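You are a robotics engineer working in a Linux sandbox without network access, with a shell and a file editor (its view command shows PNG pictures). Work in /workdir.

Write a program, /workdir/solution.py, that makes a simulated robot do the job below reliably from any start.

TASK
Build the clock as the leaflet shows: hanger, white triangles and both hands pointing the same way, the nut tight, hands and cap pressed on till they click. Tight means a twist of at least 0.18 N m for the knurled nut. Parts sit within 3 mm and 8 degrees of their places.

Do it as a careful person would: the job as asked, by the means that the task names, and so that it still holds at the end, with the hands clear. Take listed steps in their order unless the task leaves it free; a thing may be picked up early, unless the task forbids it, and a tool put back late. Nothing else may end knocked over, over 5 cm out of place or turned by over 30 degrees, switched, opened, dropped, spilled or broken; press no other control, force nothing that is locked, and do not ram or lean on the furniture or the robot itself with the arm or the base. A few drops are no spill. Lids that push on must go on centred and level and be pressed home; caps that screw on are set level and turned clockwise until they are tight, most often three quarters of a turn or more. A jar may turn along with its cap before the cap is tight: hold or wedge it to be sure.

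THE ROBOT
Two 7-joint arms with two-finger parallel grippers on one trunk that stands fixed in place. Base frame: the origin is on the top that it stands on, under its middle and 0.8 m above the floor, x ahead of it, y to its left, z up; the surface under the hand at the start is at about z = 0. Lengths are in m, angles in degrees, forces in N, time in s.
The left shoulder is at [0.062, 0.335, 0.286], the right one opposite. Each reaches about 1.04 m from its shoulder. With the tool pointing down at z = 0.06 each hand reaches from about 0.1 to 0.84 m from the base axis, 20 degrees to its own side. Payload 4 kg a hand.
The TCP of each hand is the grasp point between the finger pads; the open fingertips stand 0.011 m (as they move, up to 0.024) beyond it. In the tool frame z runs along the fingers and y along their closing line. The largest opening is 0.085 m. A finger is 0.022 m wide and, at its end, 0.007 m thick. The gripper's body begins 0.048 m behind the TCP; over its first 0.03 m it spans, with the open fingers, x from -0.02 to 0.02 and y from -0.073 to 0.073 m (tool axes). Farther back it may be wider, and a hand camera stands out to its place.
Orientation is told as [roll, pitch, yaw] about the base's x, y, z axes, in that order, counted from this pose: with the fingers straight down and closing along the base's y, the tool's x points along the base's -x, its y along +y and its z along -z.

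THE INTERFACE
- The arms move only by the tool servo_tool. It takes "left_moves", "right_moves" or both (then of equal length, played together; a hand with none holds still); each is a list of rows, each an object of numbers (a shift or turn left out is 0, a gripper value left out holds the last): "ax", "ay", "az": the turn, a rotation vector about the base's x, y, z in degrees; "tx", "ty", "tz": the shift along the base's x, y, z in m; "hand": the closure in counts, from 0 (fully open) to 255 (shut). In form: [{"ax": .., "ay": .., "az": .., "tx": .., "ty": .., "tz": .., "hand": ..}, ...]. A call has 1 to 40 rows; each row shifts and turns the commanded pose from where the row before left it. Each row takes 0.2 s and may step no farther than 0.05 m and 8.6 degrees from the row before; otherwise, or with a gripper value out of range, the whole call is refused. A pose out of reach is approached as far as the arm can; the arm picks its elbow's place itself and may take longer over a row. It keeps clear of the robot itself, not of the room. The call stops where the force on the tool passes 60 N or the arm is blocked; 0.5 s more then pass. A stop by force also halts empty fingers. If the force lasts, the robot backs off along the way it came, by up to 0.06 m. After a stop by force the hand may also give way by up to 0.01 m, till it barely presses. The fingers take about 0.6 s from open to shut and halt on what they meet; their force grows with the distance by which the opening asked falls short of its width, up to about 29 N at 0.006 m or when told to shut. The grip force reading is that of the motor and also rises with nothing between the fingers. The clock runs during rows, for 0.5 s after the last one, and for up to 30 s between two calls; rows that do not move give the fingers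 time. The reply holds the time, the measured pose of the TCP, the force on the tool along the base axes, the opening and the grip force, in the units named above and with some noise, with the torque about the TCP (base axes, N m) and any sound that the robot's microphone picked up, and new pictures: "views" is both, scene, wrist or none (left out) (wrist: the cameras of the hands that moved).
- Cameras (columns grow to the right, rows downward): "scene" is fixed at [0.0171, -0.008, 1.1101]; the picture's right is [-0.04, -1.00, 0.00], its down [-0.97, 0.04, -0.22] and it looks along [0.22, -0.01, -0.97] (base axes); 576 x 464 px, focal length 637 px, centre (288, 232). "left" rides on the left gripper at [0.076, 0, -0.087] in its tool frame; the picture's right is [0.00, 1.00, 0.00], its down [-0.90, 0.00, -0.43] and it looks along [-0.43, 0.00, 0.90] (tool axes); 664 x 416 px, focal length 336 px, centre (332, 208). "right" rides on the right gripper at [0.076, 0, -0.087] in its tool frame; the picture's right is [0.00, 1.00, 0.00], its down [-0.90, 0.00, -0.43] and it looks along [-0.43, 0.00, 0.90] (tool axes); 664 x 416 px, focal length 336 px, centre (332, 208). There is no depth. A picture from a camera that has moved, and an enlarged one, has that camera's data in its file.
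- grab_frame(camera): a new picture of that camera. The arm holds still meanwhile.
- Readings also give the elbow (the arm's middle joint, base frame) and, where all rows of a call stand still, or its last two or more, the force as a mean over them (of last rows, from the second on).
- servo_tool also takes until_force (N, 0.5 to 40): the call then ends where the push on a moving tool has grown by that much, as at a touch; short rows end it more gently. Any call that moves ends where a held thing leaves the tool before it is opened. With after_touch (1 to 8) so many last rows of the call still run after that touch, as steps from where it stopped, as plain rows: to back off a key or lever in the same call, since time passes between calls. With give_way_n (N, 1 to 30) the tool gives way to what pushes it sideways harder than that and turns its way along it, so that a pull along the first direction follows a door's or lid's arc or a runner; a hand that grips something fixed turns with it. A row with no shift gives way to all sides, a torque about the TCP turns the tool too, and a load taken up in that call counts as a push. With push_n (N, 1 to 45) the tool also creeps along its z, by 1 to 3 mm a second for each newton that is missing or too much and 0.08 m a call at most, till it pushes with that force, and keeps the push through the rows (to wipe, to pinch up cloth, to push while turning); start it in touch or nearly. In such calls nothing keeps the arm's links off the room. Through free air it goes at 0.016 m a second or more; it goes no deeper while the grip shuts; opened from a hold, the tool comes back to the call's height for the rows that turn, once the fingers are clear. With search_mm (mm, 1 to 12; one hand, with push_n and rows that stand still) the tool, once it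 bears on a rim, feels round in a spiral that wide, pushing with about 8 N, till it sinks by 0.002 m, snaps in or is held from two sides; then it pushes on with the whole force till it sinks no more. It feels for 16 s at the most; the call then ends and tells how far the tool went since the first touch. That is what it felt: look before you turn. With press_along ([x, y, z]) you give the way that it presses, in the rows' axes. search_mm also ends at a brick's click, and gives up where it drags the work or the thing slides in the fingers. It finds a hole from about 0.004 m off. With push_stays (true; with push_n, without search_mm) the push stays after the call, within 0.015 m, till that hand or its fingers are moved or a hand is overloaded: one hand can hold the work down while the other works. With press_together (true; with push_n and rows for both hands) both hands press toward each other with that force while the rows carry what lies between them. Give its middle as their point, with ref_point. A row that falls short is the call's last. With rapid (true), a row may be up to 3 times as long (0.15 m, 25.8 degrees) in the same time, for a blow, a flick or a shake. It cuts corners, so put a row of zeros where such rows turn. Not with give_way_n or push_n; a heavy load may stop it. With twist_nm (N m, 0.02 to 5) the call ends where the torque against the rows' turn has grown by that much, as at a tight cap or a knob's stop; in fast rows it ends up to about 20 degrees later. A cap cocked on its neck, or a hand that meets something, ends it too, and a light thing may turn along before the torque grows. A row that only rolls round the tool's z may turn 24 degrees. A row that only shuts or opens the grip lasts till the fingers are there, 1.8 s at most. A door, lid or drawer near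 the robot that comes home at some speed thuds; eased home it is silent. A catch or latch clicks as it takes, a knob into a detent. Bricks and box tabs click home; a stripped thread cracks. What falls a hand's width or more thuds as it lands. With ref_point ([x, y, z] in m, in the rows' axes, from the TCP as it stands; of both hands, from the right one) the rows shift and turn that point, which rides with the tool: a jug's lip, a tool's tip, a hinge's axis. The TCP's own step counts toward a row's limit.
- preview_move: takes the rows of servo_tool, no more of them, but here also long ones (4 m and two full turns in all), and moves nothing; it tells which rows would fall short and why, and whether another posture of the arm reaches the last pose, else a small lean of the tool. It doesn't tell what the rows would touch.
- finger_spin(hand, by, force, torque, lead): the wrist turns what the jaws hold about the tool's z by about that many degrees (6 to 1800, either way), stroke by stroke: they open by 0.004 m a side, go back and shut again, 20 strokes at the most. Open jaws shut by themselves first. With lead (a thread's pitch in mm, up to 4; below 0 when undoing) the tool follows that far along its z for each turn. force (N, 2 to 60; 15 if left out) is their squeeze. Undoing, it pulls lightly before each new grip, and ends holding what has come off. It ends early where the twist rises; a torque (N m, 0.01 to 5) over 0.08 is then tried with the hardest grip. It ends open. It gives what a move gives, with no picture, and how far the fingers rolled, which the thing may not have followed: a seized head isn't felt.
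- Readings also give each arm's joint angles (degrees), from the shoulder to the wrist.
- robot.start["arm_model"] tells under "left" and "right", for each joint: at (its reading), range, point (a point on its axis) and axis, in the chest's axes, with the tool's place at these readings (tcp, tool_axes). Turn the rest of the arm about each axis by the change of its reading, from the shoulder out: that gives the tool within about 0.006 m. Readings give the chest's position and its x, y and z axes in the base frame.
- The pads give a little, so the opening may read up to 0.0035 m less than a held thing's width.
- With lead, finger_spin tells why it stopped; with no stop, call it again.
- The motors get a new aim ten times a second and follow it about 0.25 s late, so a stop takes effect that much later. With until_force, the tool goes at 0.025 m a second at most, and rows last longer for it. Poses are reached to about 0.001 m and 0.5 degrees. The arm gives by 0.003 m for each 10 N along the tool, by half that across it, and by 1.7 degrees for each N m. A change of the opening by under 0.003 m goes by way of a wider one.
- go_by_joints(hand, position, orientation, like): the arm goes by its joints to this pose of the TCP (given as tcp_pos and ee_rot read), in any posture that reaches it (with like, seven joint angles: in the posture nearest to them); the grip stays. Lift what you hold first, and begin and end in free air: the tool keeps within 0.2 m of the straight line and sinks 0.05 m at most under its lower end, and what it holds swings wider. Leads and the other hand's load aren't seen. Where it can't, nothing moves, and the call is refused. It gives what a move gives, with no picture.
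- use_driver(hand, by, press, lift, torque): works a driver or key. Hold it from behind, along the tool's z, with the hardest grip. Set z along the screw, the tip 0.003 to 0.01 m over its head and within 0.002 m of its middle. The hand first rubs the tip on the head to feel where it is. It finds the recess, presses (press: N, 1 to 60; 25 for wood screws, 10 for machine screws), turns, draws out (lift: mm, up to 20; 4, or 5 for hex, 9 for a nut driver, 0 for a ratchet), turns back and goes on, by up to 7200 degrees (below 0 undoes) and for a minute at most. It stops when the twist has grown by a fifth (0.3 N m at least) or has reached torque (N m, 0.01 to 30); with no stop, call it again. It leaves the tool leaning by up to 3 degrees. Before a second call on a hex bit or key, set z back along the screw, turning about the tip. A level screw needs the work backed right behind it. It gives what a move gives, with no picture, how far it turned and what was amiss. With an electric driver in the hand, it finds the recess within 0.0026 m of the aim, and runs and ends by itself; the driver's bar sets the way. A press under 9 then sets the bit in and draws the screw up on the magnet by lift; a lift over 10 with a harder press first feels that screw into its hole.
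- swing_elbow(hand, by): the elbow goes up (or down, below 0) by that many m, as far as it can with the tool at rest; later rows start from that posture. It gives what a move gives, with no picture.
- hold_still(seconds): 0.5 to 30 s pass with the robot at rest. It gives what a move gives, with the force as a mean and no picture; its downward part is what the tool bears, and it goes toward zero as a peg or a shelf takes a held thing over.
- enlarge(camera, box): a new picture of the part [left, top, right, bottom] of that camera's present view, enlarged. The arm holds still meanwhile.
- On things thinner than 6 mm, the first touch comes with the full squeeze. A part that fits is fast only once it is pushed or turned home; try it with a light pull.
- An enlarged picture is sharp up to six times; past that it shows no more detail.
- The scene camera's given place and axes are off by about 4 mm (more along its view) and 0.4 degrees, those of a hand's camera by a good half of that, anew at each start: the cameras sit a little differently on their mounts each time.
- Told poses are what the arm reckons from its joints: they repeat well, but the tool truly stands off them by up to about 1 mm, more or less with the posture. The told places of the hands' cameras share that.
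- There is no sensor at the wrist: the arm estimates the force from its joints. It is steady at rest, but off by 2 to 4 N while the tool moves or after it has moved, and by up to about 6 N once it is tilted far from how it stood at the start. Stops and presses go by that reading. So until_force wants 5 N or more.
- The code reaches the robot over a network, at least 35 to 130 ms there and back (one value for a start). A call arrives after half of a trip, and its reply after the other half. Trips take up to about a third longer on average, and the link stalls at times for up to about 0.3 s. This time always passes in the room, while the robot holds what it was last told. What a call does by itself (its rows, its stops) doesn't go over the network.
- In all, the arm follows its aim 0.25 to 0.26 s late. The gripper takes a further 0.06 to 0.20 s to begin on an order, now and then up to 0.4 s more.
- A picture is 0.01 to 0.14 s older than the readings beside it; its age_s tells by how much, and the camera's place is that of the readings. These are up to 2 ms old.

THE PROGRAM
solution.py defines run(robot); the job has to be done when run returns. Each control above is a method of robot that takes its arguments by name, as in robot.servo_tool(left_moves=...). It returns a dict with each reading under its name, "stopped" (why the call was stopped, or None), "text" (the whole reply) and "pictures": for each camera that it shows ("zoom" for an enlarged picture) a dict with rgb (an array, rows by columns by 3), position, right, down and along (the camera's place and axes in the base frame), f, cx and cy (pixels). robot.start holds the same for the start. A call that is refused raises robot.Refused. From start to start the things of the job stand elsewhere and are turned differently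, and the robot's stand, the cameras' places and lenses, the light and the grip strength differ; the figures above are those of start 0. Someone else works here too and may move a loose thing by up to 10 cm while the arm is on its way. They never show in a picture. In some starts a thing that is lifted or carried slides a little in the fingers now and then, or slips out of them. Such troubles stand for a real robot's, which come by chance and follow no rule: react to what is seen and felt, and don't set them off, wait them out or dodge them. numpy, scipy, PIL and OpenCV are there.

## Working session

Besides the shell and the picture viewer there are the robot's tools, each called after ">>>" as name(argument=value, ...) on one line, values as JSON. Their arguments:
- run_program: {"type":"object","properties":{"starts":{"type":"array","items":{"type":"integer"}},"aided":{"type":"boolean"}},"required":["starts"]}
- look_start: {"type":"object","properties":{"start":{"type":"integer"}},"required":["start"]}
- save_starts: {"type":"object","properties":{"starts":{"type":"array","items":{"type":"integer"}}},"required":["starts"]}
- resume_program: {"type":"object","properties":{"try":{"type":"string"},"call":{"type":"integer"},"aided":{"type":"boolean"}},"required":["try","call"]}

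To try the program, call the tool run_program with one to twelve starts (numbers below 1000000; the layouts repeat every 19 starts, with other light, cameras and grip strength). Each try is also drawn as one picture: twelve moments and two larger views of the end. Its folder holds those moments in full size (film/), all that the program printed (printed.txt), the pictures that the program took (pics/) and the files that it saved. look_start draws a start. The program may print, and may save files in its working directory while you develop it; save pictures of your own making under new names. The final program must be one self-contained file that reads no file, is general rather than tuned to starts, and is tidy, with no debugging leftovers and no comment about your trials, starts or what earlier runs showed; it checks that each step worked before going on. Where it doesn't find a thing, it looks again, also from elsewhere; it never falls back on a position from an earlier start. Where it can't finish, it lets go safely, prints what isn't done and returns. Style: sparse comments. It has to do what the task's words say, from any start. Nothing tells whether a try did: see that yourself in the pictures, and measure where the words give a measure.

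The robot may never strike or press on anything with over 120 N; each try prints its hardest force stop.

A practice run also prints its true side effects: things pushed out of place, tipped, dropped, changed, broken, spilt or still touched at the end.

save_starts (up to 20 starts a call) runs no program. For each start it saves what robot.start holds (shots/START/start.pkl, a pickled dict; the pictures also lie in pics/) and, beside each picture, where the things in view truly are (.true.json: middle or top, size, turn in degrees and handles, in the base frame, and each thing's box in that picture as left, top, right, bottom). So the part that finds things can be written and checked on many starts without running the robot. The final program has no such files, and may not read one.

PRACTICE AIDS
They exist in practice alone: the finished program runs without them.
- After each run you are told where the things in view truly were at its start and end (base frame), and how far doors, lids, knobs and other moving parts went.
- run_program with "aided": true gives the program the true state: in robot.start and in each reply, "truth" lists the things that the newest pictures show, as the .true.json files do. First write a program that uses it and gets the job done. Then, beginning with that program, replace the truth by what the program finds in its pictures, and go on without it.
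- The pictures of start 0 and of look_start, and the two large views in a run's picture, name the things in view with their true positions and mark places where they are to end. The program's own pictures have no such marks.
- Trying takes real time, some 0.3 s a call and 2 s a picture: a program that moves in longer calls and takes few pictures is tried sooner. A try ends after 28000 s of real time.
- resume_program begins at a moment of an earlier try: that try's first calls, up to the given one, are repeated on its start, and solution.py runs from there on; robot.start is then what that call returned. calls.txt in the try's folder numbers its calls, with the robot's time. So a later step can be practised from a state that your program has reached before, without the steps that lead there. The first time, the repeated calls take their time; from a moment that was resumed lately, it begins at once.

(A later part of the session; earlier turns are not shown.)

View /workdir/v/a.png

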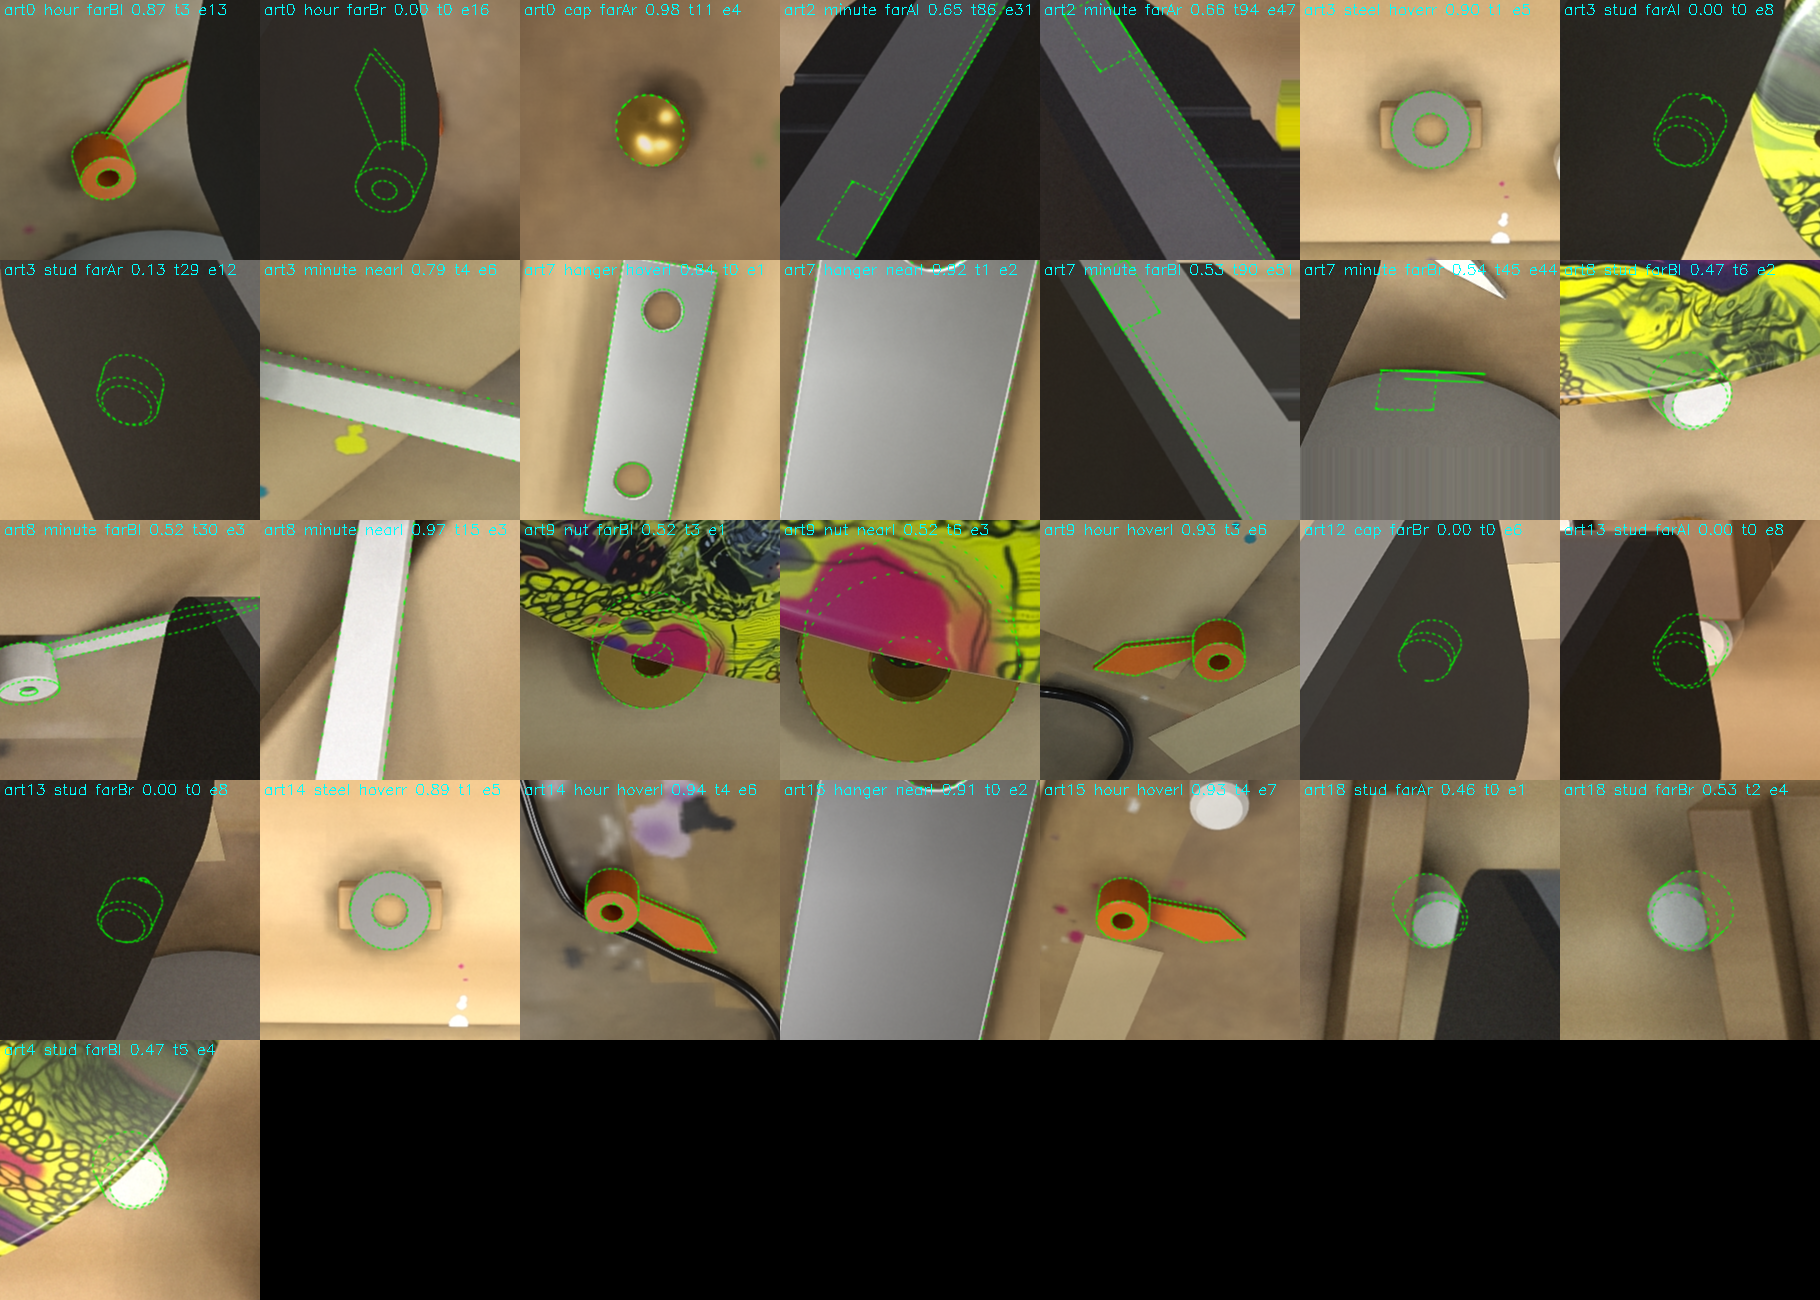

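```bash
cd /workdir && wc -l src/*.py && cat src/a_base.py src/b_fit.py
```

```text
    87 src/a_base.py
   330 src/b_fit.py
   166 src/b_kit.py
   264 src/c_arm.py
   294 src/d_bench.py
   362 src/e_hands.py
   595 src/f_job.py
  2098 total
"""Builds the poured-paint clock of the leaflet with two arms and their hand cameras."""
import copy
import math
import re
from collections import namedtuple
from contextlib import suppress
from dataclasses import dataclass, field
from functools import cache, cached_property

import cv2
import numpy as np
from scipy import ndimage
from scipy.optimize import least_squares
from scipy.spatial.transform import Rotation

X, Y, Z = np.eye(3)
DOWN = np.diag([-1.0, 1.0, -1.0])


class Failed(Exception):
    """A step could not be done."""


# ---------------------------------------------------------------- geometry

def vec(*values):
    return np.array(values, float)


def norm(v):
    return float(np.linalg.norm(v))


def unit(v):
    return v / max(norm(v), 1e-12)


def wrap(degrees):
    return (degrees + 180) % 360 - 180


def turn(axis, degrees=1.0):
    return cv2.Rodrigues(np.asarray(axis, float) * math.radians(degrees))[0]


def turn_between(R0, R1):
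    return Rotation.from_matrix(R1 @ R0.T).as_rotvec(degrees=True)


def heading(v):
    return math.degrees(math.atan2(v[1], v[0]))


def angle(u, v):
    return math.degrees(math.atan2(norm(np.cross(u, v)), u @ v))


def align(u, v):
    """The shortest turn that takes direction u to direction v."""
    axis = np.cross(u, v)
    return turn(unit(axis) if norm(axis) > 1e-9 else X, angle(u, v))


def tool(yaw, lean=0.0):
    """Fingers down. A positive lean tips the tool about its closing line so that its camera rises."""
    return turn(Z, yaw) @ turn(Y, lean) @ DOWN


def angles_of(R):
    return Rotation.from_matrix(R @ DOWN).as_euler('xyz', degrees=True).tolist()


def at_height(p, z):
    return vec(p[0], p[1], z)


def tip_length(gap):
    """How far the fingertips stand beyond the TCP."""
    return float(np.interp(gap, [0, .015, .022, .035, .045, .065, .085],
                           [.0235, .0239, .0237, .0227, .0213, .0172, .0105]))


def counts(gap):
    return round(float(np.interp(gap, [0, .0045, .0154, .0221, .032, .0451, .0653, .0851],
                                 [255, 240, 210, 190, 160, 120, 60, 0])))



# ---------------------------------------------------------------- shapes, and finding them in pictures

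@dataclass
class Pose:
    p: np.ndarray
    R: np.ndarray = field(default_factory=lambda: np.eye(3))

    axis = property(lambda self: self.R[:, 2])
    tilt = property(lambda self: angle(self.axis, Z))
    yaw = property(lambda self: heading(self.R[:, 0]))

    def __call__(self, points):
        return points @ self.R.T + self.p

    def __matmul__(self, other):
        return Pose(self(other.p), self.R @ other.R)

    def local(self, points):
        return (points - self.p) @ self.R

    def inverse(self):
        return Pose(-self.p @ self.R, self.R.T)

    def upright(self):
        return Pose(self.p, align(self.axis, Z) @ self.R)


def oval(a, b, centre=(0, 0), n=28):
    t = np.linspace(0, 2 * np.pi, n, endpoint=False)
    return np.c_[a * np.cos(t), b * np.sin(t)] + centre


def outline(corners, z, facing=None, step=1.5):
    """Edge samples along a counter-clockwise polygon (mm), as rows of place, span and two face normals."""
    corners = np.c_[corners, np.full(len(corners), z)]
    rows = []
    for a, b in zip(corners, np.roll(corners, -1, 0)):
        n = max(1, round(norm(b - a) / step))
        side = np.cross(unit(b - a), Z)
        faces = (Z, Z) if facing is None else (facing * Z, side)
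        rows += [np.r_[(a + (b - a) * (i + .5) / n) / 1000, (b - a) / n / 1000, *faces] for i in range(n)]
    return np.array(rows)


def plate(corners, bottom, top, step=1.5):
    return np.r_[outline(corners, top, 1, step), outline(corners, bottom, -1, step)]


class Shape:
    """A turned body, given as (radius, height) in mm from the bottom up, with a bore and flat outlines."""

    def __init__(self, profile=(), bore=0.0, outlines=(), rims=None):
        self.profile, self.bore = np.array(profile, float).reshape(-1, 2) / 1000, bore / 1000
        self.lines = np.concatenate([np.zeros((0, 12)), *outlines])
        rings = [np.c_[oval(r, r, n=20), np.full(20, z)] for r, z in self.profile]
        self.pieces = [np.r_[a, b] for a, b in zip(rings, rings[1:]) if b[0, 2] > a[0, 2]]
        self.pieces += [self.lines[:, :3]] * bool(outlines)
        rims = list(profile if rims is None else rims)
        rims += [(bore, profile[0][1]), (bore, profile[-1][1])] if bore else []
        self.rims = np.concatenate([np.zeros((0, 12))] + [
            outline(oval(r, r, n=max(14, round(4 * r))) / math.cos(math.pi / max(14, round(4 * r))), z, step=9)
            for r, z in rims if r > 0])

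    def body(self):
        alone = copy.copy(self)
        alone.lines, alone.pieces = self.lines[:0], self.pieces[:len(self.pieces) - bool(len(self.lines))]
        return alone

    def edges(self, eye):
        """Places and spans of the edges that an eye at this place, in the shape's own axes, can see."""
        to_eye = eye - self.lines[:, :3]
        facing = np.maximum(np.sum(to_eye * self.lines[:, 6:9], 1), np.sum(to_eye * self.lines[:, 9:], 1)) > 0
        rows = [self.lines[facing, :6], self.rims[:, :6]]
        if not len(self.profile):
            return rows[0][:, :3], rows[0][:, 3:]
        far = max(norm(eye[:2]), 1e-6)
        for (r0, z0), (r1, z1) in zip(self.profile, self.profile[1:]):
            cosine = (r0 + (eye[2] - z0) * (r1 - r0) / max(z1 - z0, 1e-9)) / far
            if z1 > z0 and abs(cosine) < 1:
                n = max(1, round((z1 - z0) / .0015))
                for a in math.atan2(eye[1], eye[0]) + vec(1, -1) * math.acos(cosine):
                    low, high = (vec(r * math.cos(a), r * math.sin(a), z) for r, z in ((r0, z0), (r1, z1)))
                    span = (high - low) / n
                    rows.append(np.c_[low + np.outer(np.arange(n) + .5, span), np.tile(span, (n, 1))])
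        rows = np.concatenate(rows)
        ways = eye - rows[:, :3]
        ways /= np.linalg.norm(ways, axis=1, keepdims=True)
        steps = rows[:, None, :3] + ways[:, None] * MARCH[:, None]
        r, (radii, heights) = np.hypot(steps[..., 0], steps[..., 1]), self.profile.T
        outer = np.minimum(np.interp(steps[..., 2] - 6e-5, heights, radii, 0, 0),
                           np.interp(steps[..., 2] + 6e-5, heights, radii, 0, 0))
        seen = ~((r < outer - 6e-5) & (r > self.bore + 6e-5)).any(1)
        return rows[seen, :3], rows[seen, 3:]


MARCH = np.geomspace(.0003, .05, 26)


class View:
    """A picture and its camera; mount is how the camera sits off its told place, in its own axes."""

    def __init__(self, picture, mount, ground=None):
        self.rgb, self.ground = picture['rgb'], ground
        self.f, self.centre = picture['f'], vec(picture['cx'], picture['cy']) - .5
        self.told = Pose(np.array(picture['position']), np.array([picture[k] for k in ('right', 'down', 'along')]).T)
        self.hidden = np.zeros(self.rgb.shape[:2], np.uint8)
        self.set_mount(mount)

    def set_mount(self, mount):
        self.camera = self.told @ Pose(mount[:3], turn(mount[3:]))

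    def project(self, points):
        local = self.camera.local(points)
        return self.centre + self.f * local[..., :2] / np.maximum(local[..., 2:], 1e-3)

    def on_level(self, pixels, z):
        flat = (pixels - self.centre) / self.f
        rays = np.concatenate([flat, np.ones_like(flat[..., :1])], -1) @ self.camera.R.T
        return self.camera.p + rays * (z - self.camera.p[2]) / np.minimum(rays[..., 2:], -.05)

    def scale(self, p):
        """Pixels to the metre at a place."""
        return self.f / max(self.camera.local(p)[2], .01)

    def shows(self, pixels, margin=3):
        h, w = self.hidden.shape
        u, v = np.clip(pixels, 0, (w - 1, h - 1)).astype(int).T
        return (u >= margin) & (u < w - margin) & (v >= margin) & (v < h - margin) & (self.hidden[v, u] == 0)

    def hull(self, points):
        return cv2.convexHull(np.clip(self.project(points), -9999, 9999).astype(np.int32))

    def hide(self, points):
        cv2.fillConvexPoly(self.hidden, self.hull(points), 1)

    @cached_property
    def tones(self):
        """Colours on a scale where an edge in shadow counts nearly as much as one in light."""
        return cv2.GaussianBlur(np.log(self.rgb.astype(np.float32) + 40), (0, 0), 1.0)

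    @cached_property
    def tint(self):
        """How much redder and bluer than green each pixel is."""
        logs = np.log(cv2.GaussianBlur(self.rgb.astype(np.float32), (0, 0), .8) + 12)
        return logs[..., ::2] - logs[..., 1:2]

    @cached_property
    def table_tint(self):
        some = self.tint[:260:4, ::4].reshape(-1, 2)
        warmth = some[:, 0] - some[:, 1]
        return np.median(some[warmth > np.percentile(warmth, 70) - .15], 0)

    @cached_property
    def colours(self):
        red, blue = np.moveaxis(self.tint - (self.table_tint if self.ground is None else self.ground), -1, 0)
        light = self.rgb[..., 1] / np.median(self.rgb[:260:4, ::4, 1])
        grey = (blue - red > .22) & (blue < .5) & (red < .02) & (red > -.3)
        return {'white': grey & (light > 1.05), 'grey': grey & (light > .5),
                'gold': (blue < -.16) & (red < .22) & (red > -.2) & (red + .35 * blue < 0),
                'orange': (red > .17) & (blue < .02) & (red - blue > .28),
                'red': (red > .4) & (blue > -.1) & (blue < .35), 'dark': grey,
                'table': (np.abs(red) < .11) & (np.abs(blue + .02) < .14) & (light > .3)}

    def sample(self, image, pixels):
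        pixels = pixels.astype(np.float32)
        return cv2.remap(image, pixels[..., 0], pixels[..., 1], cv2.INTER_LINEAR, borderMode=cv2.BORDER_REPLICATE)

    def trace(self, shape, pose):
        """The shape's edges in this picture: its points, their pixels, directions and lengths in mm."""
        points, spans = shape.edges(pose.local(self.camera.p))
        pixels = self.project(pose(points))
        ways = self.project(pose(points + spans)) - pixels
        lengths = np.maximum(np.linalg.norm(ways, axis=1), 1e-6)
        return points, pixels, ways / lengths[:, None], 1000 * lengths / self.scale(pose.p)

    def silhouette(self, shape, pose, size, shrink=1.0, corner=0):
        mask = np.zeros(size, np.uint8)
        for piece in shape.pieces:
            pixels = np.clip((self.project(pose(piece)) + .5) * shrink - .5 - corner, -9999, 9999)
            cv2.fillConvexPoly(mask, cv2.convexHull(np.round(8 * pixels).astype(np.int32)), 1, shift=3)
        return mask

    def match(self, shape, pose, reach):
        """For each edge point the likeliest edge of the picture within reach pixels."""
        points, pixels, ways, lengths = self.trace(shape, pose)
        keep = self.shows(pixels)
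        if keep.sum() < 8:
            return None
        points, pixels, ways, lengths = points[keep], pixels[keep], ways[keep], lengths[keep]
        normals = ways[:, ::-1] * (1, -1)
        offsets = np.arange(-math.ceil(reach) - 2, math.ceil(reach) + 3)
        across = pixels[:, None] + normals[:, None] * offsets[:, None]
        strips = [self.sample(self.tones, across + ways[:, None] * k) for k in (-2, 0, 2)]
        mean = sum(strips) / 3
        slope = np.linalg.norm(mean[:, 2:] - mean[:, :-2], axis=2) / 2
        sideways = np.linalg.norm(strips[2] - strips[0], axis=2)[:, 1:-1] / 4
        before, here, after = slope[:, :-2], slope[:, 1:-1], slope[:, 2:]
        clear = np.maximum(here - 1.5 * sideways[:, 1:-1], 0) * (here >= np.maximum(before, after))
        at = offsets[2:-2] + np.clip((before - after) / np.minimum(2 * (before + after - 2 * here), -1e-9), -.5, .5)
        best = np.arange(len(points)), np.argmax(np.sqrt(clear) * np.exp(-(at / reach) ** 2), 1)
        strength = clear[best] ** 2 / (clear[best] ** 2 + FAINT_EDGE ** 2)
        return Match(points, normals, pixels + normals * at[best][:, None], at[best], strength, lengths)

    def directions(self, shrink):
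        """A shrunken picture of edge strength times (cos, sin) of twice the edge's angle."""
        small = cv2.resize(self.tones, None, fx=shrink, fy=shrink, interpolation=cv2.INTER_AREA)
        gx, gy = (cv2.Sobel(small, -1, dx, 1 - dx) / 8 for dx in (1, 0))
        doubled = np.dstack([(gx * gx - gy * gy).sum(2), (2 * gx * gy).sum(2)])
        doubled /= (gx * gx + gy * gy).sum(2)[..., None] + (2 * FAINT_EDGE) ** 2
        doubled[cv2.resize(self.hidden, small.shape[1::-1], interpolation=cv2.INTER_NEAREST) > 0] = 0
        return cv2.GaussianBlur(doubled, (0, 0), .8)


FAINT_EDGE, COVER = .008, .15
Match = namedtuple('Match', 'points normals targets offsets strength lengths')


@dataclass
class Fit:
    pose: Pose
    support: float = 0.0
    gain: float = -1e3


def sweep(view, shape, poses, radius, grain=.0005, cover=None):
    """Slides each pose over the picture, by up to radius; returns (score, pose) at the best shift of each.
    cover: for each pixel, what a square mm is worth if the shape covers it."""
    shrink = min(1.0, 1 / (grain * view.scale(poses[0].p)))
    cells_per_mm = view.scale(poses[0].p) * shrink / 1000
    field_ = view.directions(shrink)
    if cover is not None:
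        cover = cv2.resize(cover, field_.shape[1::-1], interpolation=cv2.INTER_AREA)
        near = cv2.dilate(np.clip(cover / COVER, 0, 1), np.ones((7, 7), np.uint8))
        field_ = np.dstack([field_ * (.3 + .7 * near[..., None]), cover / cells_per_mm ** 2]).astype(np.float32)
    n = math.ceil(1000 * radius * cells_per_mm)
    pad = n + 300
    field_ = cv2.copyMakeBorder(field_, pad, pad, pad, pad, cv2.BORDER_CONSTANT)
    found = []
    for pose in poses:
        _, pixels, ways, lengths = view.trace(shape, pose)
        cells = np.round((pixels + .5) * shrink - .5).astype(int) + pad
        keep = np.all((cells >= n) & (cells < np.array(field_.shape[1::-1]) - n), 1)
        if not keep.any():
            continue
        cells, (wx, wy), lengths = cells[keep], ways[keep].T, lengths[keep]
        low, high = cells.min(0), cells.max(0) + 1
        stencil = np.zeros((*(high - low)[::-1], field_.shape[2]), np.float32)
        np.add.at(stencil[..., :2], tuple((cells - low).T[::-1]),
                  np.c_[wy * wy - wx * wx, -2 * wx * wy] * lengths[:, None])
        if cover is not None:
            stencil[..., 2] = view.silhouette(shape, pose, stencil.shape[:2], shrink, low - pad)
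        scores = cv2.matchTemplate(field_[low[1] - n:high[1] + n, low[0] - n:high[0] + n], stencil, cv2.TM_CCORR)
        _, score, _, at = cv2.minMaxLoc(scores)
        shift = (np.array(at) - n) / shrink
        moved = view.on_level(view.project(pose.p) + shift, pose.p[2]) if radius else pose.p
        found.append((score - .25 * lengths.sum(), Pose(moved, pose.R)))
    return sorted(found, key=lambda f: -f[0])


def refine(views, shape, pose, leeway, reaches=(1.5, 1.0, .6, .4, .25, .25), frame=np.eye(3)):
    """Pulls the shape onto the pictures' edges. leeway: how free it is along (mm) and about (degrees) frame's axes."""
    spread = np.maximum(leeway, 1e-4) * np.repeat([.001, math.pi / 180], 3)
    basis = np.kron(np.eye(2), frame) * spread
    total = np.zeros(6)
    for reach in reaches:
        rows, errors, weights = [], [], []
        for view in views:
            pixels = max(2.0, reach * view.scale(pose.p) / 1000)
            m = view.match(shape, pose, pixels)
            if m is None:
                continue
            local = view.camera.local(pose(m.points))
            pull = np.c_[m.normals, -np.sum(m.normals * local[:, :2], 1) / local[:, 2]] * view.f / local[:, 2:]
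            pull = pull @ view.camera.R.T
            rows.append(np.c_[pull, np.cross(pose(m.points) - pose.p, pull)] @ basis / pixels)
            errors.append(m.offsets / pixels)
            weights.append(m.strength * m.lengths)
        if not rows:
            return Fit(pose)
        J, e, w = map(np.concatenate, (rows, errors, weights))
        step = np.zeros(6)
        for _ in range(4):
            weighted = J.T * (w / (1 + (2.5 * (e - J @ step)) ** 2) ** 2)
            step = np.linalg.solve(weighted @ J + np.eye(6), weighted @ e - total)
        total += step
        move = basis @ step
        pose = Pose(pose.p + move[:3], turn(np.degrees(move[3:])) @ pose.R)
    return rate(views, shape, pose)


def rate(views, shape, pose):
    """support: the share of the shape's edges that the pictures bear out.
    gain: the length of picture edge that the shape accounts for, less something for its edges that aren't there."""
    borne = length = gain = 0.0
    for view in views:
        pixels = max(1.5, .00025 * view.scale(pose.p))
        m = view.match(shape, pose, pixels)
        if m is not None:
            shares = m.strength * np.exp(-(m.offsets / pixels) ** 4)
            apart = (m.targets[:, None] - m.targets) * 1000 / view.scale(pose.p)
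            across = np.sum(apart * m.normals[:, None], 2)
            overlap = np.exp(-np.sum(apart ** 2, 2) / 4 - (across / .3) ** 2) @ m.lengths / 3.5
            gain += np.sum((shares - .4) * m.lengths / np.maximum(overlap, 1))
            borne += shares @ m.lengths
            length += m.lengths.sum()
    return Fit(pose, borne / length, gain) if length else Fit(pose)


def calibrate(views, shape, poses):
    """The camera's mount, and the upright shape's pose, that make the views agree. poses: its fit in each view."""
    matches = [view.match(shape, pose, 2.5) for view, pose in zip(views, poses)]
    start = Pose(at_height(np.mean([pose.p for pose in poses], 0), MOVEMENT_TOP), poses[0].upright().R)
    units = vec(.002, .002, .007, .2, .2, .2)

    def placed(x):
        return Pose(start.p + vec(x[6], x[7], 0) / 100, turn(Z, 5 * x[8]) @ start.R)

    def errors(x):
        found = [x]
        for view, m, sag in zip(views, matches, x[9:].reshape(-1, 3)):
            view.set_mount(x[:6] * units)
            across = np.sum((view.project(placed(x)(m.points) + sag * .0001) - m.targets) * m.normals, 1)
            found.append(across * m.strength * .5 / (1 + m.offsets ** 2))
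        return np.concatenate(found)

    x = least_squares(errors, np.zeros(9 + 3 * len(views)), method='lm').x
    errors(x)
    return x[:6] * units, placed(x)
```

```bash
cd /workdir && cat src/b_kit.py src/c_arm.py
```

```text
# ---------------------------------------------------------------- the kit

BOARD_TOP, BLOCK_TOP, MOVEMENT_TOP, FACE_BOTTOM, FACE_TOP = .009, .017, .053, .059, .065
BUSH_TOP, HOUR_SHAFT_TOP, SHAFT_TOP = .0773, .089, .103


@dataclass(eq=False)
class Kind:
    """A sort of part. Its origin is the bottom of its axis, and a blade or strap runs along its x."""
    name: str
    shape: Shape
    colours: tuple
    area: tuple  # of its patch of colour, mm2
    width: float
    height: float
    grip: tuple  # the heights between which the pads can take it
    tips: float  # the height that the fingertips go down to
    length: float = 0.0
    two_sided: bool = False
    squeeze: float = .007
    bore: Shape = None

    middle = property(lambda self: self.height / 2 * Z)
    thin = property(lambda self: self.height < .005)
    size = property(lambda self: max(self.width / 2, self.height / 2, self.length))

    @cached_property
    def points(self):
        turned = [np.c_[oval(r, r, n=12), np.full(12, z)] for r, z in self.shape.profile]
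        flat = self.shape.lines[::4, :3]
        return np.concatenate([*turned, flat, flat * (1, 1, 0)])


def clock_hand(bore, root, knee, wide, tip):
    blade = plate([(0, -root), (knee, -wide), (tip, 0), (knee, wide), (0, root)], 0, 2)
    return Shape([(7.35, 0), (7.5, 9.5), (7.2, 10)], bore, [blade], rims=[(7.35, 0), (7.35, 10)])


HANGER = Kind('hanger', Shape(outlines=[outline([(-11.7, -11.8), (57.7, -11.8), (57.7, 11.8), (-11.7, 11.8)], 2),
                                        outline(oval(4.75, 4.75), 2), outline(oval(5.3, 5.3, (46, 0)), 2)]),
              ('grey',), (700, 2300), .024, .002, (0, .002), -.002, .058, True, bore=Shape([(11.7, 0), (11.7, 2)], 4.75, rims=[]))
RUBBER = Kind('rubber washer', Shape([(16.85, 0), (16.85, 4)], 4.6),
              ('red',), (350, 1400), .034, .004, (0, .004), -.0005, 0, True, .0045,
              Shape([(16.85, 0), (16.85, 4)], 4.6, rims=[]))
STEEL = Kind('steel washer', Shape([(10.7, 0), (10.7, 2)], rims=[(10.7, 2), (4.8, 2)]),
             ('grey',), (130, 600), .022, .002, (0, .002), -.003, 0, True, .004)
NUT = Kind('knurled nut', Shape([(12.55, 0), (12.7, 9)], 4.45),
           ('gold', 'white'), (60, 1000), .025, .009, (0, .009), .0015, two_sided=True)
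STUD = Kind('stud', Shape([(1.5, 0), (2.5, 2), (2.5, 6), (7, 6), (7, 14.6), (5.6, 16)]),
            ('grey', 'white'), (70, 420), .014, .016, (.006, .0146), .0075)
HOUR = Kind('hour hand', clock_hand(3.1, 2.05, 26.8, 5.9, 38),
            ('orange',), (70, 800), .015, .01, (0, .01), .003, .038)
MINUTE = Kind('minute hand', clock_hand(2, 2.8, 42, 4, 60),
              ('grey', 'white'), (110, 900), .015, .01, (0, .01), .003, .06)
CAP = Kind('cap', Shape([(6.5, 0), (6.5, 8), (5.2, 9.6), (3, 10.6), (0, 11)], rims=[(6.5, 0), (2, 0), (6.5, 5.1), (6.5, 8)]),
           ('gold',), (35, 330), .013, .011, (0, .008), .0015)
LOOSE = {NUT: 1, STUD: 4, HOUR: 1, MINUTE: 1, CAP: 1}

SHAFT = [(4, 0), (4, 24.3), (2.8, 24.3), (2.8, 34.9), (2.1, 36), (1.6, 36), (1.6, 48.9), (.9, 50)]
MOVEMENT = Shape(SHAFT, outlines=[outline([(11.2, y - 5.05), (25.2, y), (11.2, y + 5.05)], .2) for y in (-19.6, 19.6)])
STUD_HOLES = [vec(.058, 0, 0), vec(0, -.088, 0), vec(-.058, 0, 0), vec(0, .088, 0)]
HOLE = Shape(outlines=[outline(oval(2.8, 2.8, n=20), 6)])
FACE = Shape(outlines=[outline(oval(72, 105, n=96), 4, step=5), outline([(30, -8.2), (48.5, 0), (30, 8.2)], 6.2)]
             + [outline(oval(2.8, 2.8, hole[:2] * 1000, 12), 6) for hole in STUD_HOLES])


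def face_patch(hole):
    """The stud hole and the nearest stretch of the face's rim, with the hole as origin."""
    rim = outline(oval(72, 105, -1000 * hole[:2], 320), 4)
    return Shape(outlines=[rim[np.linalg.norm(rim[:, :2], axis=1) < .028], HOLE.lines, HOLE.lines])


def shaft_above(level, hub=False):
    """What still shows of the shaft when parts are stacked on it up to a height."""
    cut = (level - MOVEMENT_TOP) * 1000
    rest = [(r, z) for r, z in SHAFT if z > cut]
    return Shape([(rest[0][0], cut)] + rest, outlines=[outline(oval(7.35, 7.35), cut)] * hub, rims=rest)


def painted(view, kind):
    return np.any([view.colours[c] for c in kind.colours], 0)


def blobs(view, colours, area, extent, level, alone=0.0):
    """Places of the patches of a colour whose area (mm2) and extent (m) lie within bounds.
    alone: the share of a patch's surroundings that must be bare wood."""
    found = []
    for colour in colours:
        mask = (view.colours[colour] & (view.hidden == 0)).astype(np.uint8)
        mask = cv2.morphologyEx(mask, cv2.MORPH_OPEN, np.ones((2, 2), np.uint8))
        _, _, stats, centres = cv2.connectedComponentsWithStats(mask)
        for (_, _, w, h, count), centre in zip(stats[1:], centres[1:]):
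            p = view.on_level(centre, level)
            scale = view.scale(p)
            if area[0] < count * (1000 / scale) ** 2 < area[1] and extent[0] < max(w, h) / scale < extent[1]:
                ring = oval(.6 * w + .012 * scale, .6 * h + .012 * scale, centre)
                ring = ring[view.shows(ring)].astype(int)
                bare = view.colours['table'][ring[:, 1], ring[:, 0]].sum() / max(len(ring), 1)
                if bare >= alone:
                    found.append((-bare, len(found), p))
    return [p for *_, p in sorted(found)]


def leanings(kind):
    tilts = range(0, 61 if kind in (HANGER, STEEL) else 91 if kind.two_sided else 181, 15)
    rings = {tilt: max(1, round(20 * math.sin(math.radians(tilt)))) for tilt in tilts}
    return [turn(turn(Z, 360 * i / n) @ Y, tilt) for tilt, n in rings.items() for i in range(n)]


FREE = (8, 8, 8, 20, 20, 10)


def unlike(things, degrees, pose=lambda thing: thing):
    """Leaves out each thing whose axis points nearly the same way as that of one before it."""
    kept = []
    for thing in things:
        if all(angle(pose(thing).axis, pose(other).axis) > degrees for other in kept):
            kept.append(thing)
    return kept


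def identify(view, kind, middle, radius, last=None):
    """The likely poses, the best first, of a part whose middle or hub lies within radius of a place.
    last: how it lay before."""
    shape, own = kind.shape, painted(view, kind) & (view.hidden == 0)
    cover = COVER * (own - 1.0 * (view.colours['table'] & (view.hidden == 0))).astype(np.float32)

    def best(shape, poses, n, radius=radius, grain=.0005):
        return [pose for _, pose in sweep(view, shape, poses, radius, grain, cover)[:n]]

    poses = [Pose(middle - R @ kind.middle, R) for R in leanings(kind)]
    if kind is HANGER:
        flat = best(shape, [Pose(middle, turn(Z, a)) for a in range(0, 360, 6)], 2, grain=.001)
        sloping = best(shape, [Pose(middle, turn(Z, a) @ turn(axis, slope)) for a in range(0, 360, 8)
                               for axis in (X, -X, Y, -Y) for slope in (20, 45)], 4, grain=.001)
        starts = [pose @ end for pose in flat + sloping for end in (Pose(0 * X), Pose(.046 * X, turn(Z, 180)))]
    else:
        starts = best(shape.body(), poses[:1], 1)
        starts += unlike(best(shape.body(), poses[1:], 200), 25)[:5 if kind.length else 24 if kind is CAP else 8]
        if kind.length:
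            hubs = starts[:1] + [refine([view], shape.body(), pose, FREE).pose for pose in starts[1:]]
            hubs += [hub @ Pose(kind.height * Z, turn(X, 180)) for hub in hubs]
            spun = [[hub @ Pose(0 * Z, turn(Z, a)) for a in range(0, 360, 6)] for hub in hubs]
            starts = [pose for poses in spun for pose in best(shape, poses, 1, .002, .0009)]
    if last:
        starts += best(shape, [last], 1, .004)
    reaches = (2.5, 2, 1.5, 1, .6, .4, .25, .25) if kind.length else (1.2, .8, .6, .4, .25, .25)
    found = []
    for pose in starts:
        fit = refine([view], shape, pose, FREE, reaches)
        inside = (view.silhouette(shape, fit.pose, own.shape) > 0) & (view.hidden == 0)
        if own[inside].sum() > .35 * inside.sum():
            fit.gain += cover[inside].sum() * (1000 / view.scale(fit.pose.p)) ** 2
            fit.gain *= 1 + (.25 if kind is STEEL else .08) * (not 10 < fit.pose.tilt < 170)
            found.append(fit)
    return unlike(sorted(found, key=lambda fit: -fit.gain), 15, lambda fit: fit.pose)


def triangulate(view, earlier, shape, fit):
    """Fits a part to this picture and an earlier one, which settles how far off it is and which way it leans."""
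    ray = unit(fit.pose.p - view.camera.p)
    poses = [Pose(fit.pose.p + by * ray, fit.pose.R) for by in np.arange(-.02, .021, .002)]
    fits = [refine([view, earlier], shape, start, FREE, (2, 1.5, 1, .6, .4, .25, .25))
            for _, start in sweep(earlier, shape, poses, .001)[:3]]
    return max(fits, key=lambda f: f.gain, default=Fit(fit.pose))
# ---------------------------------------------------------------- the arms

class Link:
    """The line to the robot; keeps the newest readings."""

    def __init__(self, robot):
        self.robot = robot
        self.readings = dict(robot.start)
        self.sounds = []

    def call(self, name, **arguments):
        reply = getattr(self.robot, name)(**arguments)
        if name != 'preview_move':
            self.readings.update(reply)
            self.sounds += re.findall(r'heard: ([^;\n]*)', reply['text'])
            if reply['stopped']: print('   stop', name, reply['stopped'][:110])  #dbg
        return reply

    def move_together(self, targets, step=.04, **options):
        """Straight lines for one or both arms; targets maps each arm to its place and orientation."""
        shifts = {arm: np.r_[p - arm.aim, turn_between(arm.aim_R, R)] for arm, (p, R) in targets.items()}
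        for arm in targets:
            arm.parked = False
        n = max(max(math.ceil(norm(s[:3]) / step), math.ceil(norm(s[3:]) / 8), 1) for s in shifts.values())
        for first in range(0, n, 39):
            count = min(39, n - first)
            still = [{}] if first + count == n and not options else []
            reply = self.call('servo_tool', **options, **{
                arm.name + '_moves': [row(s / n)] * count + still for arm, s in shifts.items()})
            if reply['stopped'] or 'out of reach' in reply['text']:
                if not reply['stopped']: print('   OOR', re.findall(r'.{0,70}out of reach.{0,200}', reply['text']), [a.q for a in targets])  #dbg
                for arm, s in shifts.items():
                    way = unit(s[:3])
                    on_line = "row's line" in (reply['stopped'] or '')
                    arm.aim = arm.aim + way * (way @ (arm.p - arm.aim)) if on_line else arm.p
                    arm.aim_R = arm.aim_R if on_line and norm(s[3:]) < .1 else arm.R
                return False, reply
        for arm, (p, R) in targets.items():
            arm.aim, arm.aim_R = np.array(p, float), R
        return True, reply


def row(shift):
    return dict(zip(('tx', 'ty', 'tz', 'ax', 'ay', 'az'), map(float, shift)))


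class Arm:
    def __init__(self, link, name):
        self.link, self.name = link, name
        self.side = 1 if name == 'left' else -1
        model = link.readings['arm_model'][name]
        chest = np.array(link.readings['chest position'])
        self.at, self.range = np.array(model['at']), np.array(model['range'])
        self.points = np.array(model['point']) + chest
        self.axes = np.array([unit(np.array(a)) for a in model['axis']])
        self.tcp, self.tool_axes = np.array(model['tcp']) + chest, np.array(model['tool_axes']).T
        _, self.upright, joints, axes = self.forward(np.zeros(7))
        self.signs = np.sign([a[1 if i % 2 else 2] for i, a in enumerate(axes)])
        self.shoulder = at_height(joints[0], joints[1][2])
        self.lengths = np.diff([*joints[1::2, 2], self.forward(np.zeros(7))[0][2]])
        self.mount, self.ground = np.zeros(6), None
        self.load, self.holding, self.least_gap = np.zeros((0, 3)), None, 0
        self.parked = False
        self.sync()
        self.lens = View(link.readings['pictures'][name], self.mount)
        self.brackets = [self.pose.inverse() @ self.lens.told]

    p = property(lambda self: np.array(self.reading('tcp_pos')))
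    q = property(lambda self: np.array(self.reading('joint angles')))
    gap = property(lambda self: self.reading('finger_gap'))
    force = property(lambda self: np.array(self.reading('ft_force')))
    R = property(lambda self: Rotation.from_euler('xyz', self.reading('ee_rot'), degrees=True).as_matrix() @ DOWN)
    pose = property(lambda self: Pose(self.p, self.R))

    @property
    def bracket(self):
        """The camera's told pose in the tool's axes. The first sample is taken before the arm has come to rest."""
        samples = self.brackets[1:] or self.brackets
        return Pose(np.mean([b.p for b in samples], 0), Rotation.from_matrix([b.R for b in samples]).mean().as_matrix())

    def reading(self, key):
        return self.link.readings[f'{self.name}_{key}']

    def sync(self):
        self.aim, self.aim_R = self.p, self.R

    def trim(self):
        """In free air: takes the aim to be near where the tool is, so that the next move makes up for the error."""
        self.aim = self.aim + .7 * (self.p - self.aim)

    def forward(self, q):
        R, t, joints, axes = np.eye(3), np.zeros(3), [], []
        for point, axis, change in zip(self.points, self.axes, q - self.at):
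            joints.append(R @ point + t)
            axes.append(R @ axis)
            step = turn(axis, change)
            R, t = R @ step, t + R @ (point - step @ point)
        return R @ self.tcp + t, R @ self.tool_axes, np.array(joints), np.array(axes)

    def postures(self, p, R, swivels=(0, 20, -20, 45, -45)):
        """Joint angles that reach a pose, as (strain, angles), the easiest first."""
        upper, fore, hand = self.lengths
        wrist = p - hand * R[:, 2] - self.shoulder
        n, far = unit(wrist), norm(wrist)
        if not .2 < far < .71:
            return []
        along = (upper ** 2 - fore ** 2 + far ** 2) / (2 * far)
        found = []
        for swivel in swivels:
            elbow = n * along + turn(n, swivel) @ unit(Z - n * n[2]) * math.sqrt(upper ** 2 - along ** 2)
            s = 1 if elbow[:2] @ wrist[:2] >= 0 else -1
            a = [heading(s * elbow), s * angle(Z, elbow)]
            F = turn(Z, a[0]) @ turn(Y, a[1])
            forearm = F.T @ (wrist - elbow)
            a += [heading(forearm), angle(Z, forearm)]
            M = (F @ turn(Z, a[2]) @ turn(Y, a[3])).T @ R @ self.upright.T
            s = 1 if M[0, 2] >= -.3 * abs(M[1, 2]) else -1
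            a += [heading(s * M[:, 2]), s * angle(Z, M[:, 2]), heading(s * M[2] * [-1, 1, 1])]
            q = self.signs * a
            room = np.minimum(q - self.range[:, 0], self.range[:, 1] - q)
            if room.min() > 3:
                strain = abs(swivel) / 40 + np.sum(np.maximum(0, 20 - room)) / 20 + max(0, 18 - abs(q[5])) / 12
                found.append((strain, q))
        return sorted(found, key=lambda f: f[0])

    def line(self, p, R=None, step=.04, **options):
        R = self.aim_R if R is None else R
        return self.link.move_together({self: (p, R)}, step, **options)[0]

    def shift(self, by, **options):
        return self.line(self.aim + by, **options)

    def follow(self, poses):
        """Runs through the poses without stopping."""
        rows, p, R = [], self.aim, self.aim_R
        for pose in poses:
            shift = np.r_[pose.p - p, turn_between(R, pose.R)]
            n = max(math.ceil(norm(shift[:3]) / .04), math.ceil(norm(shift[3:]) / 8), 1)
            rows += [row(shift / n)] * n
            p, R = pose.p, pose.R
        self.parked = False
        for first in range(0, len(rows), 40):
            reply = self.link.call('servo_tool', **{self.name + '_moves': rows[first:first + 40]})
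            if reply['stopped'] or 'out of reach' in reply['text']:
                print('   follow', re.findall(r'.{60}out of reach.{100}', reply['text']))  #dbg
                self.sync()
                return False
        self.aim, self.aim_R = p, R
        return True

    def can_follow(self, poses):
        poses = [Pose(self.aim, self.aim_R)] + poses[::-math.ceil(len(poses) / 40)][::-1]
        rows = [row(np.r_[b.p - a.p, turn_between(a.R, b.R)]) for a, b in zip(poses, poses[1:])]
        try:
            text = self.link.call('preview_move', **{self.name + '_moves': rows})['text']
        except self.link.robot.Refused:
            print('   preview refused', sys.exc_info()[1])  #dbg
            return False
        if 'fall short' in text: print('   short', len(rows), text[:260])  #dbg
        return 'fall short' not in text

    def can_go(self, p):
        return self.can_follow([Pose(p, self.aim_R)])

    def swing(self, p, R, q):
        try:
            reply = self.link.call('go_by_joints', hand=self.name, position=list(map(float, p)),
                                   orientation=angles_of(R), like=list(map(float, q)))
        except self.link.robot.Refused:
            print('   refused', sys.exc_info()[1])  #dbg
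            return False
        self.parked = False
        if reply['stopped'] or norm(self.p - p) > .004:
            self.sync()
            return False
        self.aim, self.aim_R = np.array(p, float), R
        return True

    def set_gap(self, gap):
        self.link.call('servo_tool', **{self.name + '_moves': [{'hand': counts(gap)}]})

    def touch_down(self, by, force=6, expected=math.inf, step=.002):
        """Moves on until something is met; True if it was. The force estimate wanders,
        so a touch short of the expected way counts only when it is felt twice at one place."""
        start, end, reached = self.aim, self.aim + by, -1
        for _ in range(4):
            if self.line(end, step=step, until_force=force):
                return False
            before, reached = reached, (self.p - start) @ unit(by)
            if reached > min(expected, norm(by) - .001) or reached < before + .0007:
                break
        return True

    def stir_down(self, depth, radius, force=6):
        """Sinks slowly while circling, so that a part resting on a rim finds its way in; False if it was held up."""
        turns = max(2, round(depth / .001))
        t = np.linspace(0, 1, min(6 * turns, 39) + 1)
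        r = radius * np.minimum(1, np.minimum(t, 1 - t) * turns * 2)
        path = np.c_[r * np.cos(2 * np.pi * turns * t), r * np.sin(2 * np.pi * turns * t), -depth * t]
        rows = [row(shift) for shift in np.diff(path, axis=0)]
        stopped = self.link.call('servo_tool', until_force=force, **{self.name + '_moves': rows})['stopped']
        self.aim = self.p if stopped else self.aim - depth * Z
        return not stopped

    def look(self, at=None, span=.06):
        """A picture from the hand's camera; given a place, enlarged to show about span metres round it."""
        if at is None:
            picture = self.link.call('grab_frame', camera=self.name)['pictures'][self.name]
        else:
            wide = self.lens
            wide.told = self.pose @ self.bracket
            wide.set_mount(self.mount)
            size = vec(*wide.hidden.shape[::-1])
            half = size / 2 / np.clip(size[1] / (span * wide.scale(at)), 1, 6)
            middle = np.clip(wide.project(at), half, size - half)
            box = [float(v) for v in (*(middle - half), *(middle + half))]
            picture = self.link.call('enlarge', camera=self.name, box=box)['pictures']['zoom']
        view = View(picture, self.mount, self.ground)
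        settled = view.told @ self.bracket.inverse()
        self.link.readings[self.name + '_tcp_pos'] = settled.p
        self.link.readings[self.name + '_ee_rot'] = angles_of(settled.R)
        return view


def creep(targets, way=-Z, steps=(.006, .003, 0)):
    """Brings each arm to its pose in short steps along a way, taking out the error as it goes; False if held up."""
    for back in steps:
        aims = {arm: (pose.p - way * back, pose.R) for arm, pose in targets.items()}
        if not next(iter(targets)).link.move_together(aims)[0] or any((arm.aim - arm.p) @ way > .0022 for arm in targets):
            print('   creep held', back, [(arm.aim - arm.p) * 1e3 for arm in targets], [arm.force for arm in targets])  #dbg
            return False
        for arm in targets:
            arm.trim()
    return True


def taper(x0, x1, inner, outer0, outer1, near, far, step):
    """Points on a box that widens in y from near to far, which count back from the fingertips."""
    ticks = [np.linspace(0, 1, math.ceil(size / step) + 1) for size in (x1 - x0, outer1 - inner, far - near)]
    grid = np.stack(np.meshgrid(*ticks), -1).reshape(-1, 3)
    u, v, w = grid[(grid % 1 == 0).any(1)].T
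    return np.c_[x0 + u * (x1 - x0), inner + v * (outer0 + w * (outer1 - outer0) - inner), -near - w * (far - near)]


@cache
def finger_links(gap):
    g = gap / 2
    links = [taper(-.011, .011, g, g + .007, g + .007, 0, .019, .006),
             taper(-.0135, .0135, g, g + .007, g + .02, .019, .038, .009),
             taper(-.0135, .0135, g, g + .02, g + .032, .038, .048, .012),
             taper(-.0135, .0135, g, g + .032, g + .036, .048, .064, .012),
             taper(-.0195, .0195, g + .002, g + .011, g + .014, .0405, .064, .008)]
    return [link * (1, side, 1) + tip_length(gap) * Z for link in links for side in (1, -1)]


@cache
def gripper(gap):
    """Points on the hand, its camera and its wrist in the tool's axes, and the room that each should have."""
    body = [taper(x0, x1, -y, y, y, near, far, far / 7) + tip_length(gap) * Z for x0, x1, y, near, far in (
        (-.0195, .0195, .066, .066, .1), (-.0375, .0375, .05, .1, .15), (.035, .095, .03, .095, .135),
        (-.042, .042, .042, .15, .33))]
    points = np.concatenate(finger_links(gap) + body)
    return points, np.interp(tip_length(gap) - points[:, 2], (0, .05, .2), (.0007, .002, .012))
```

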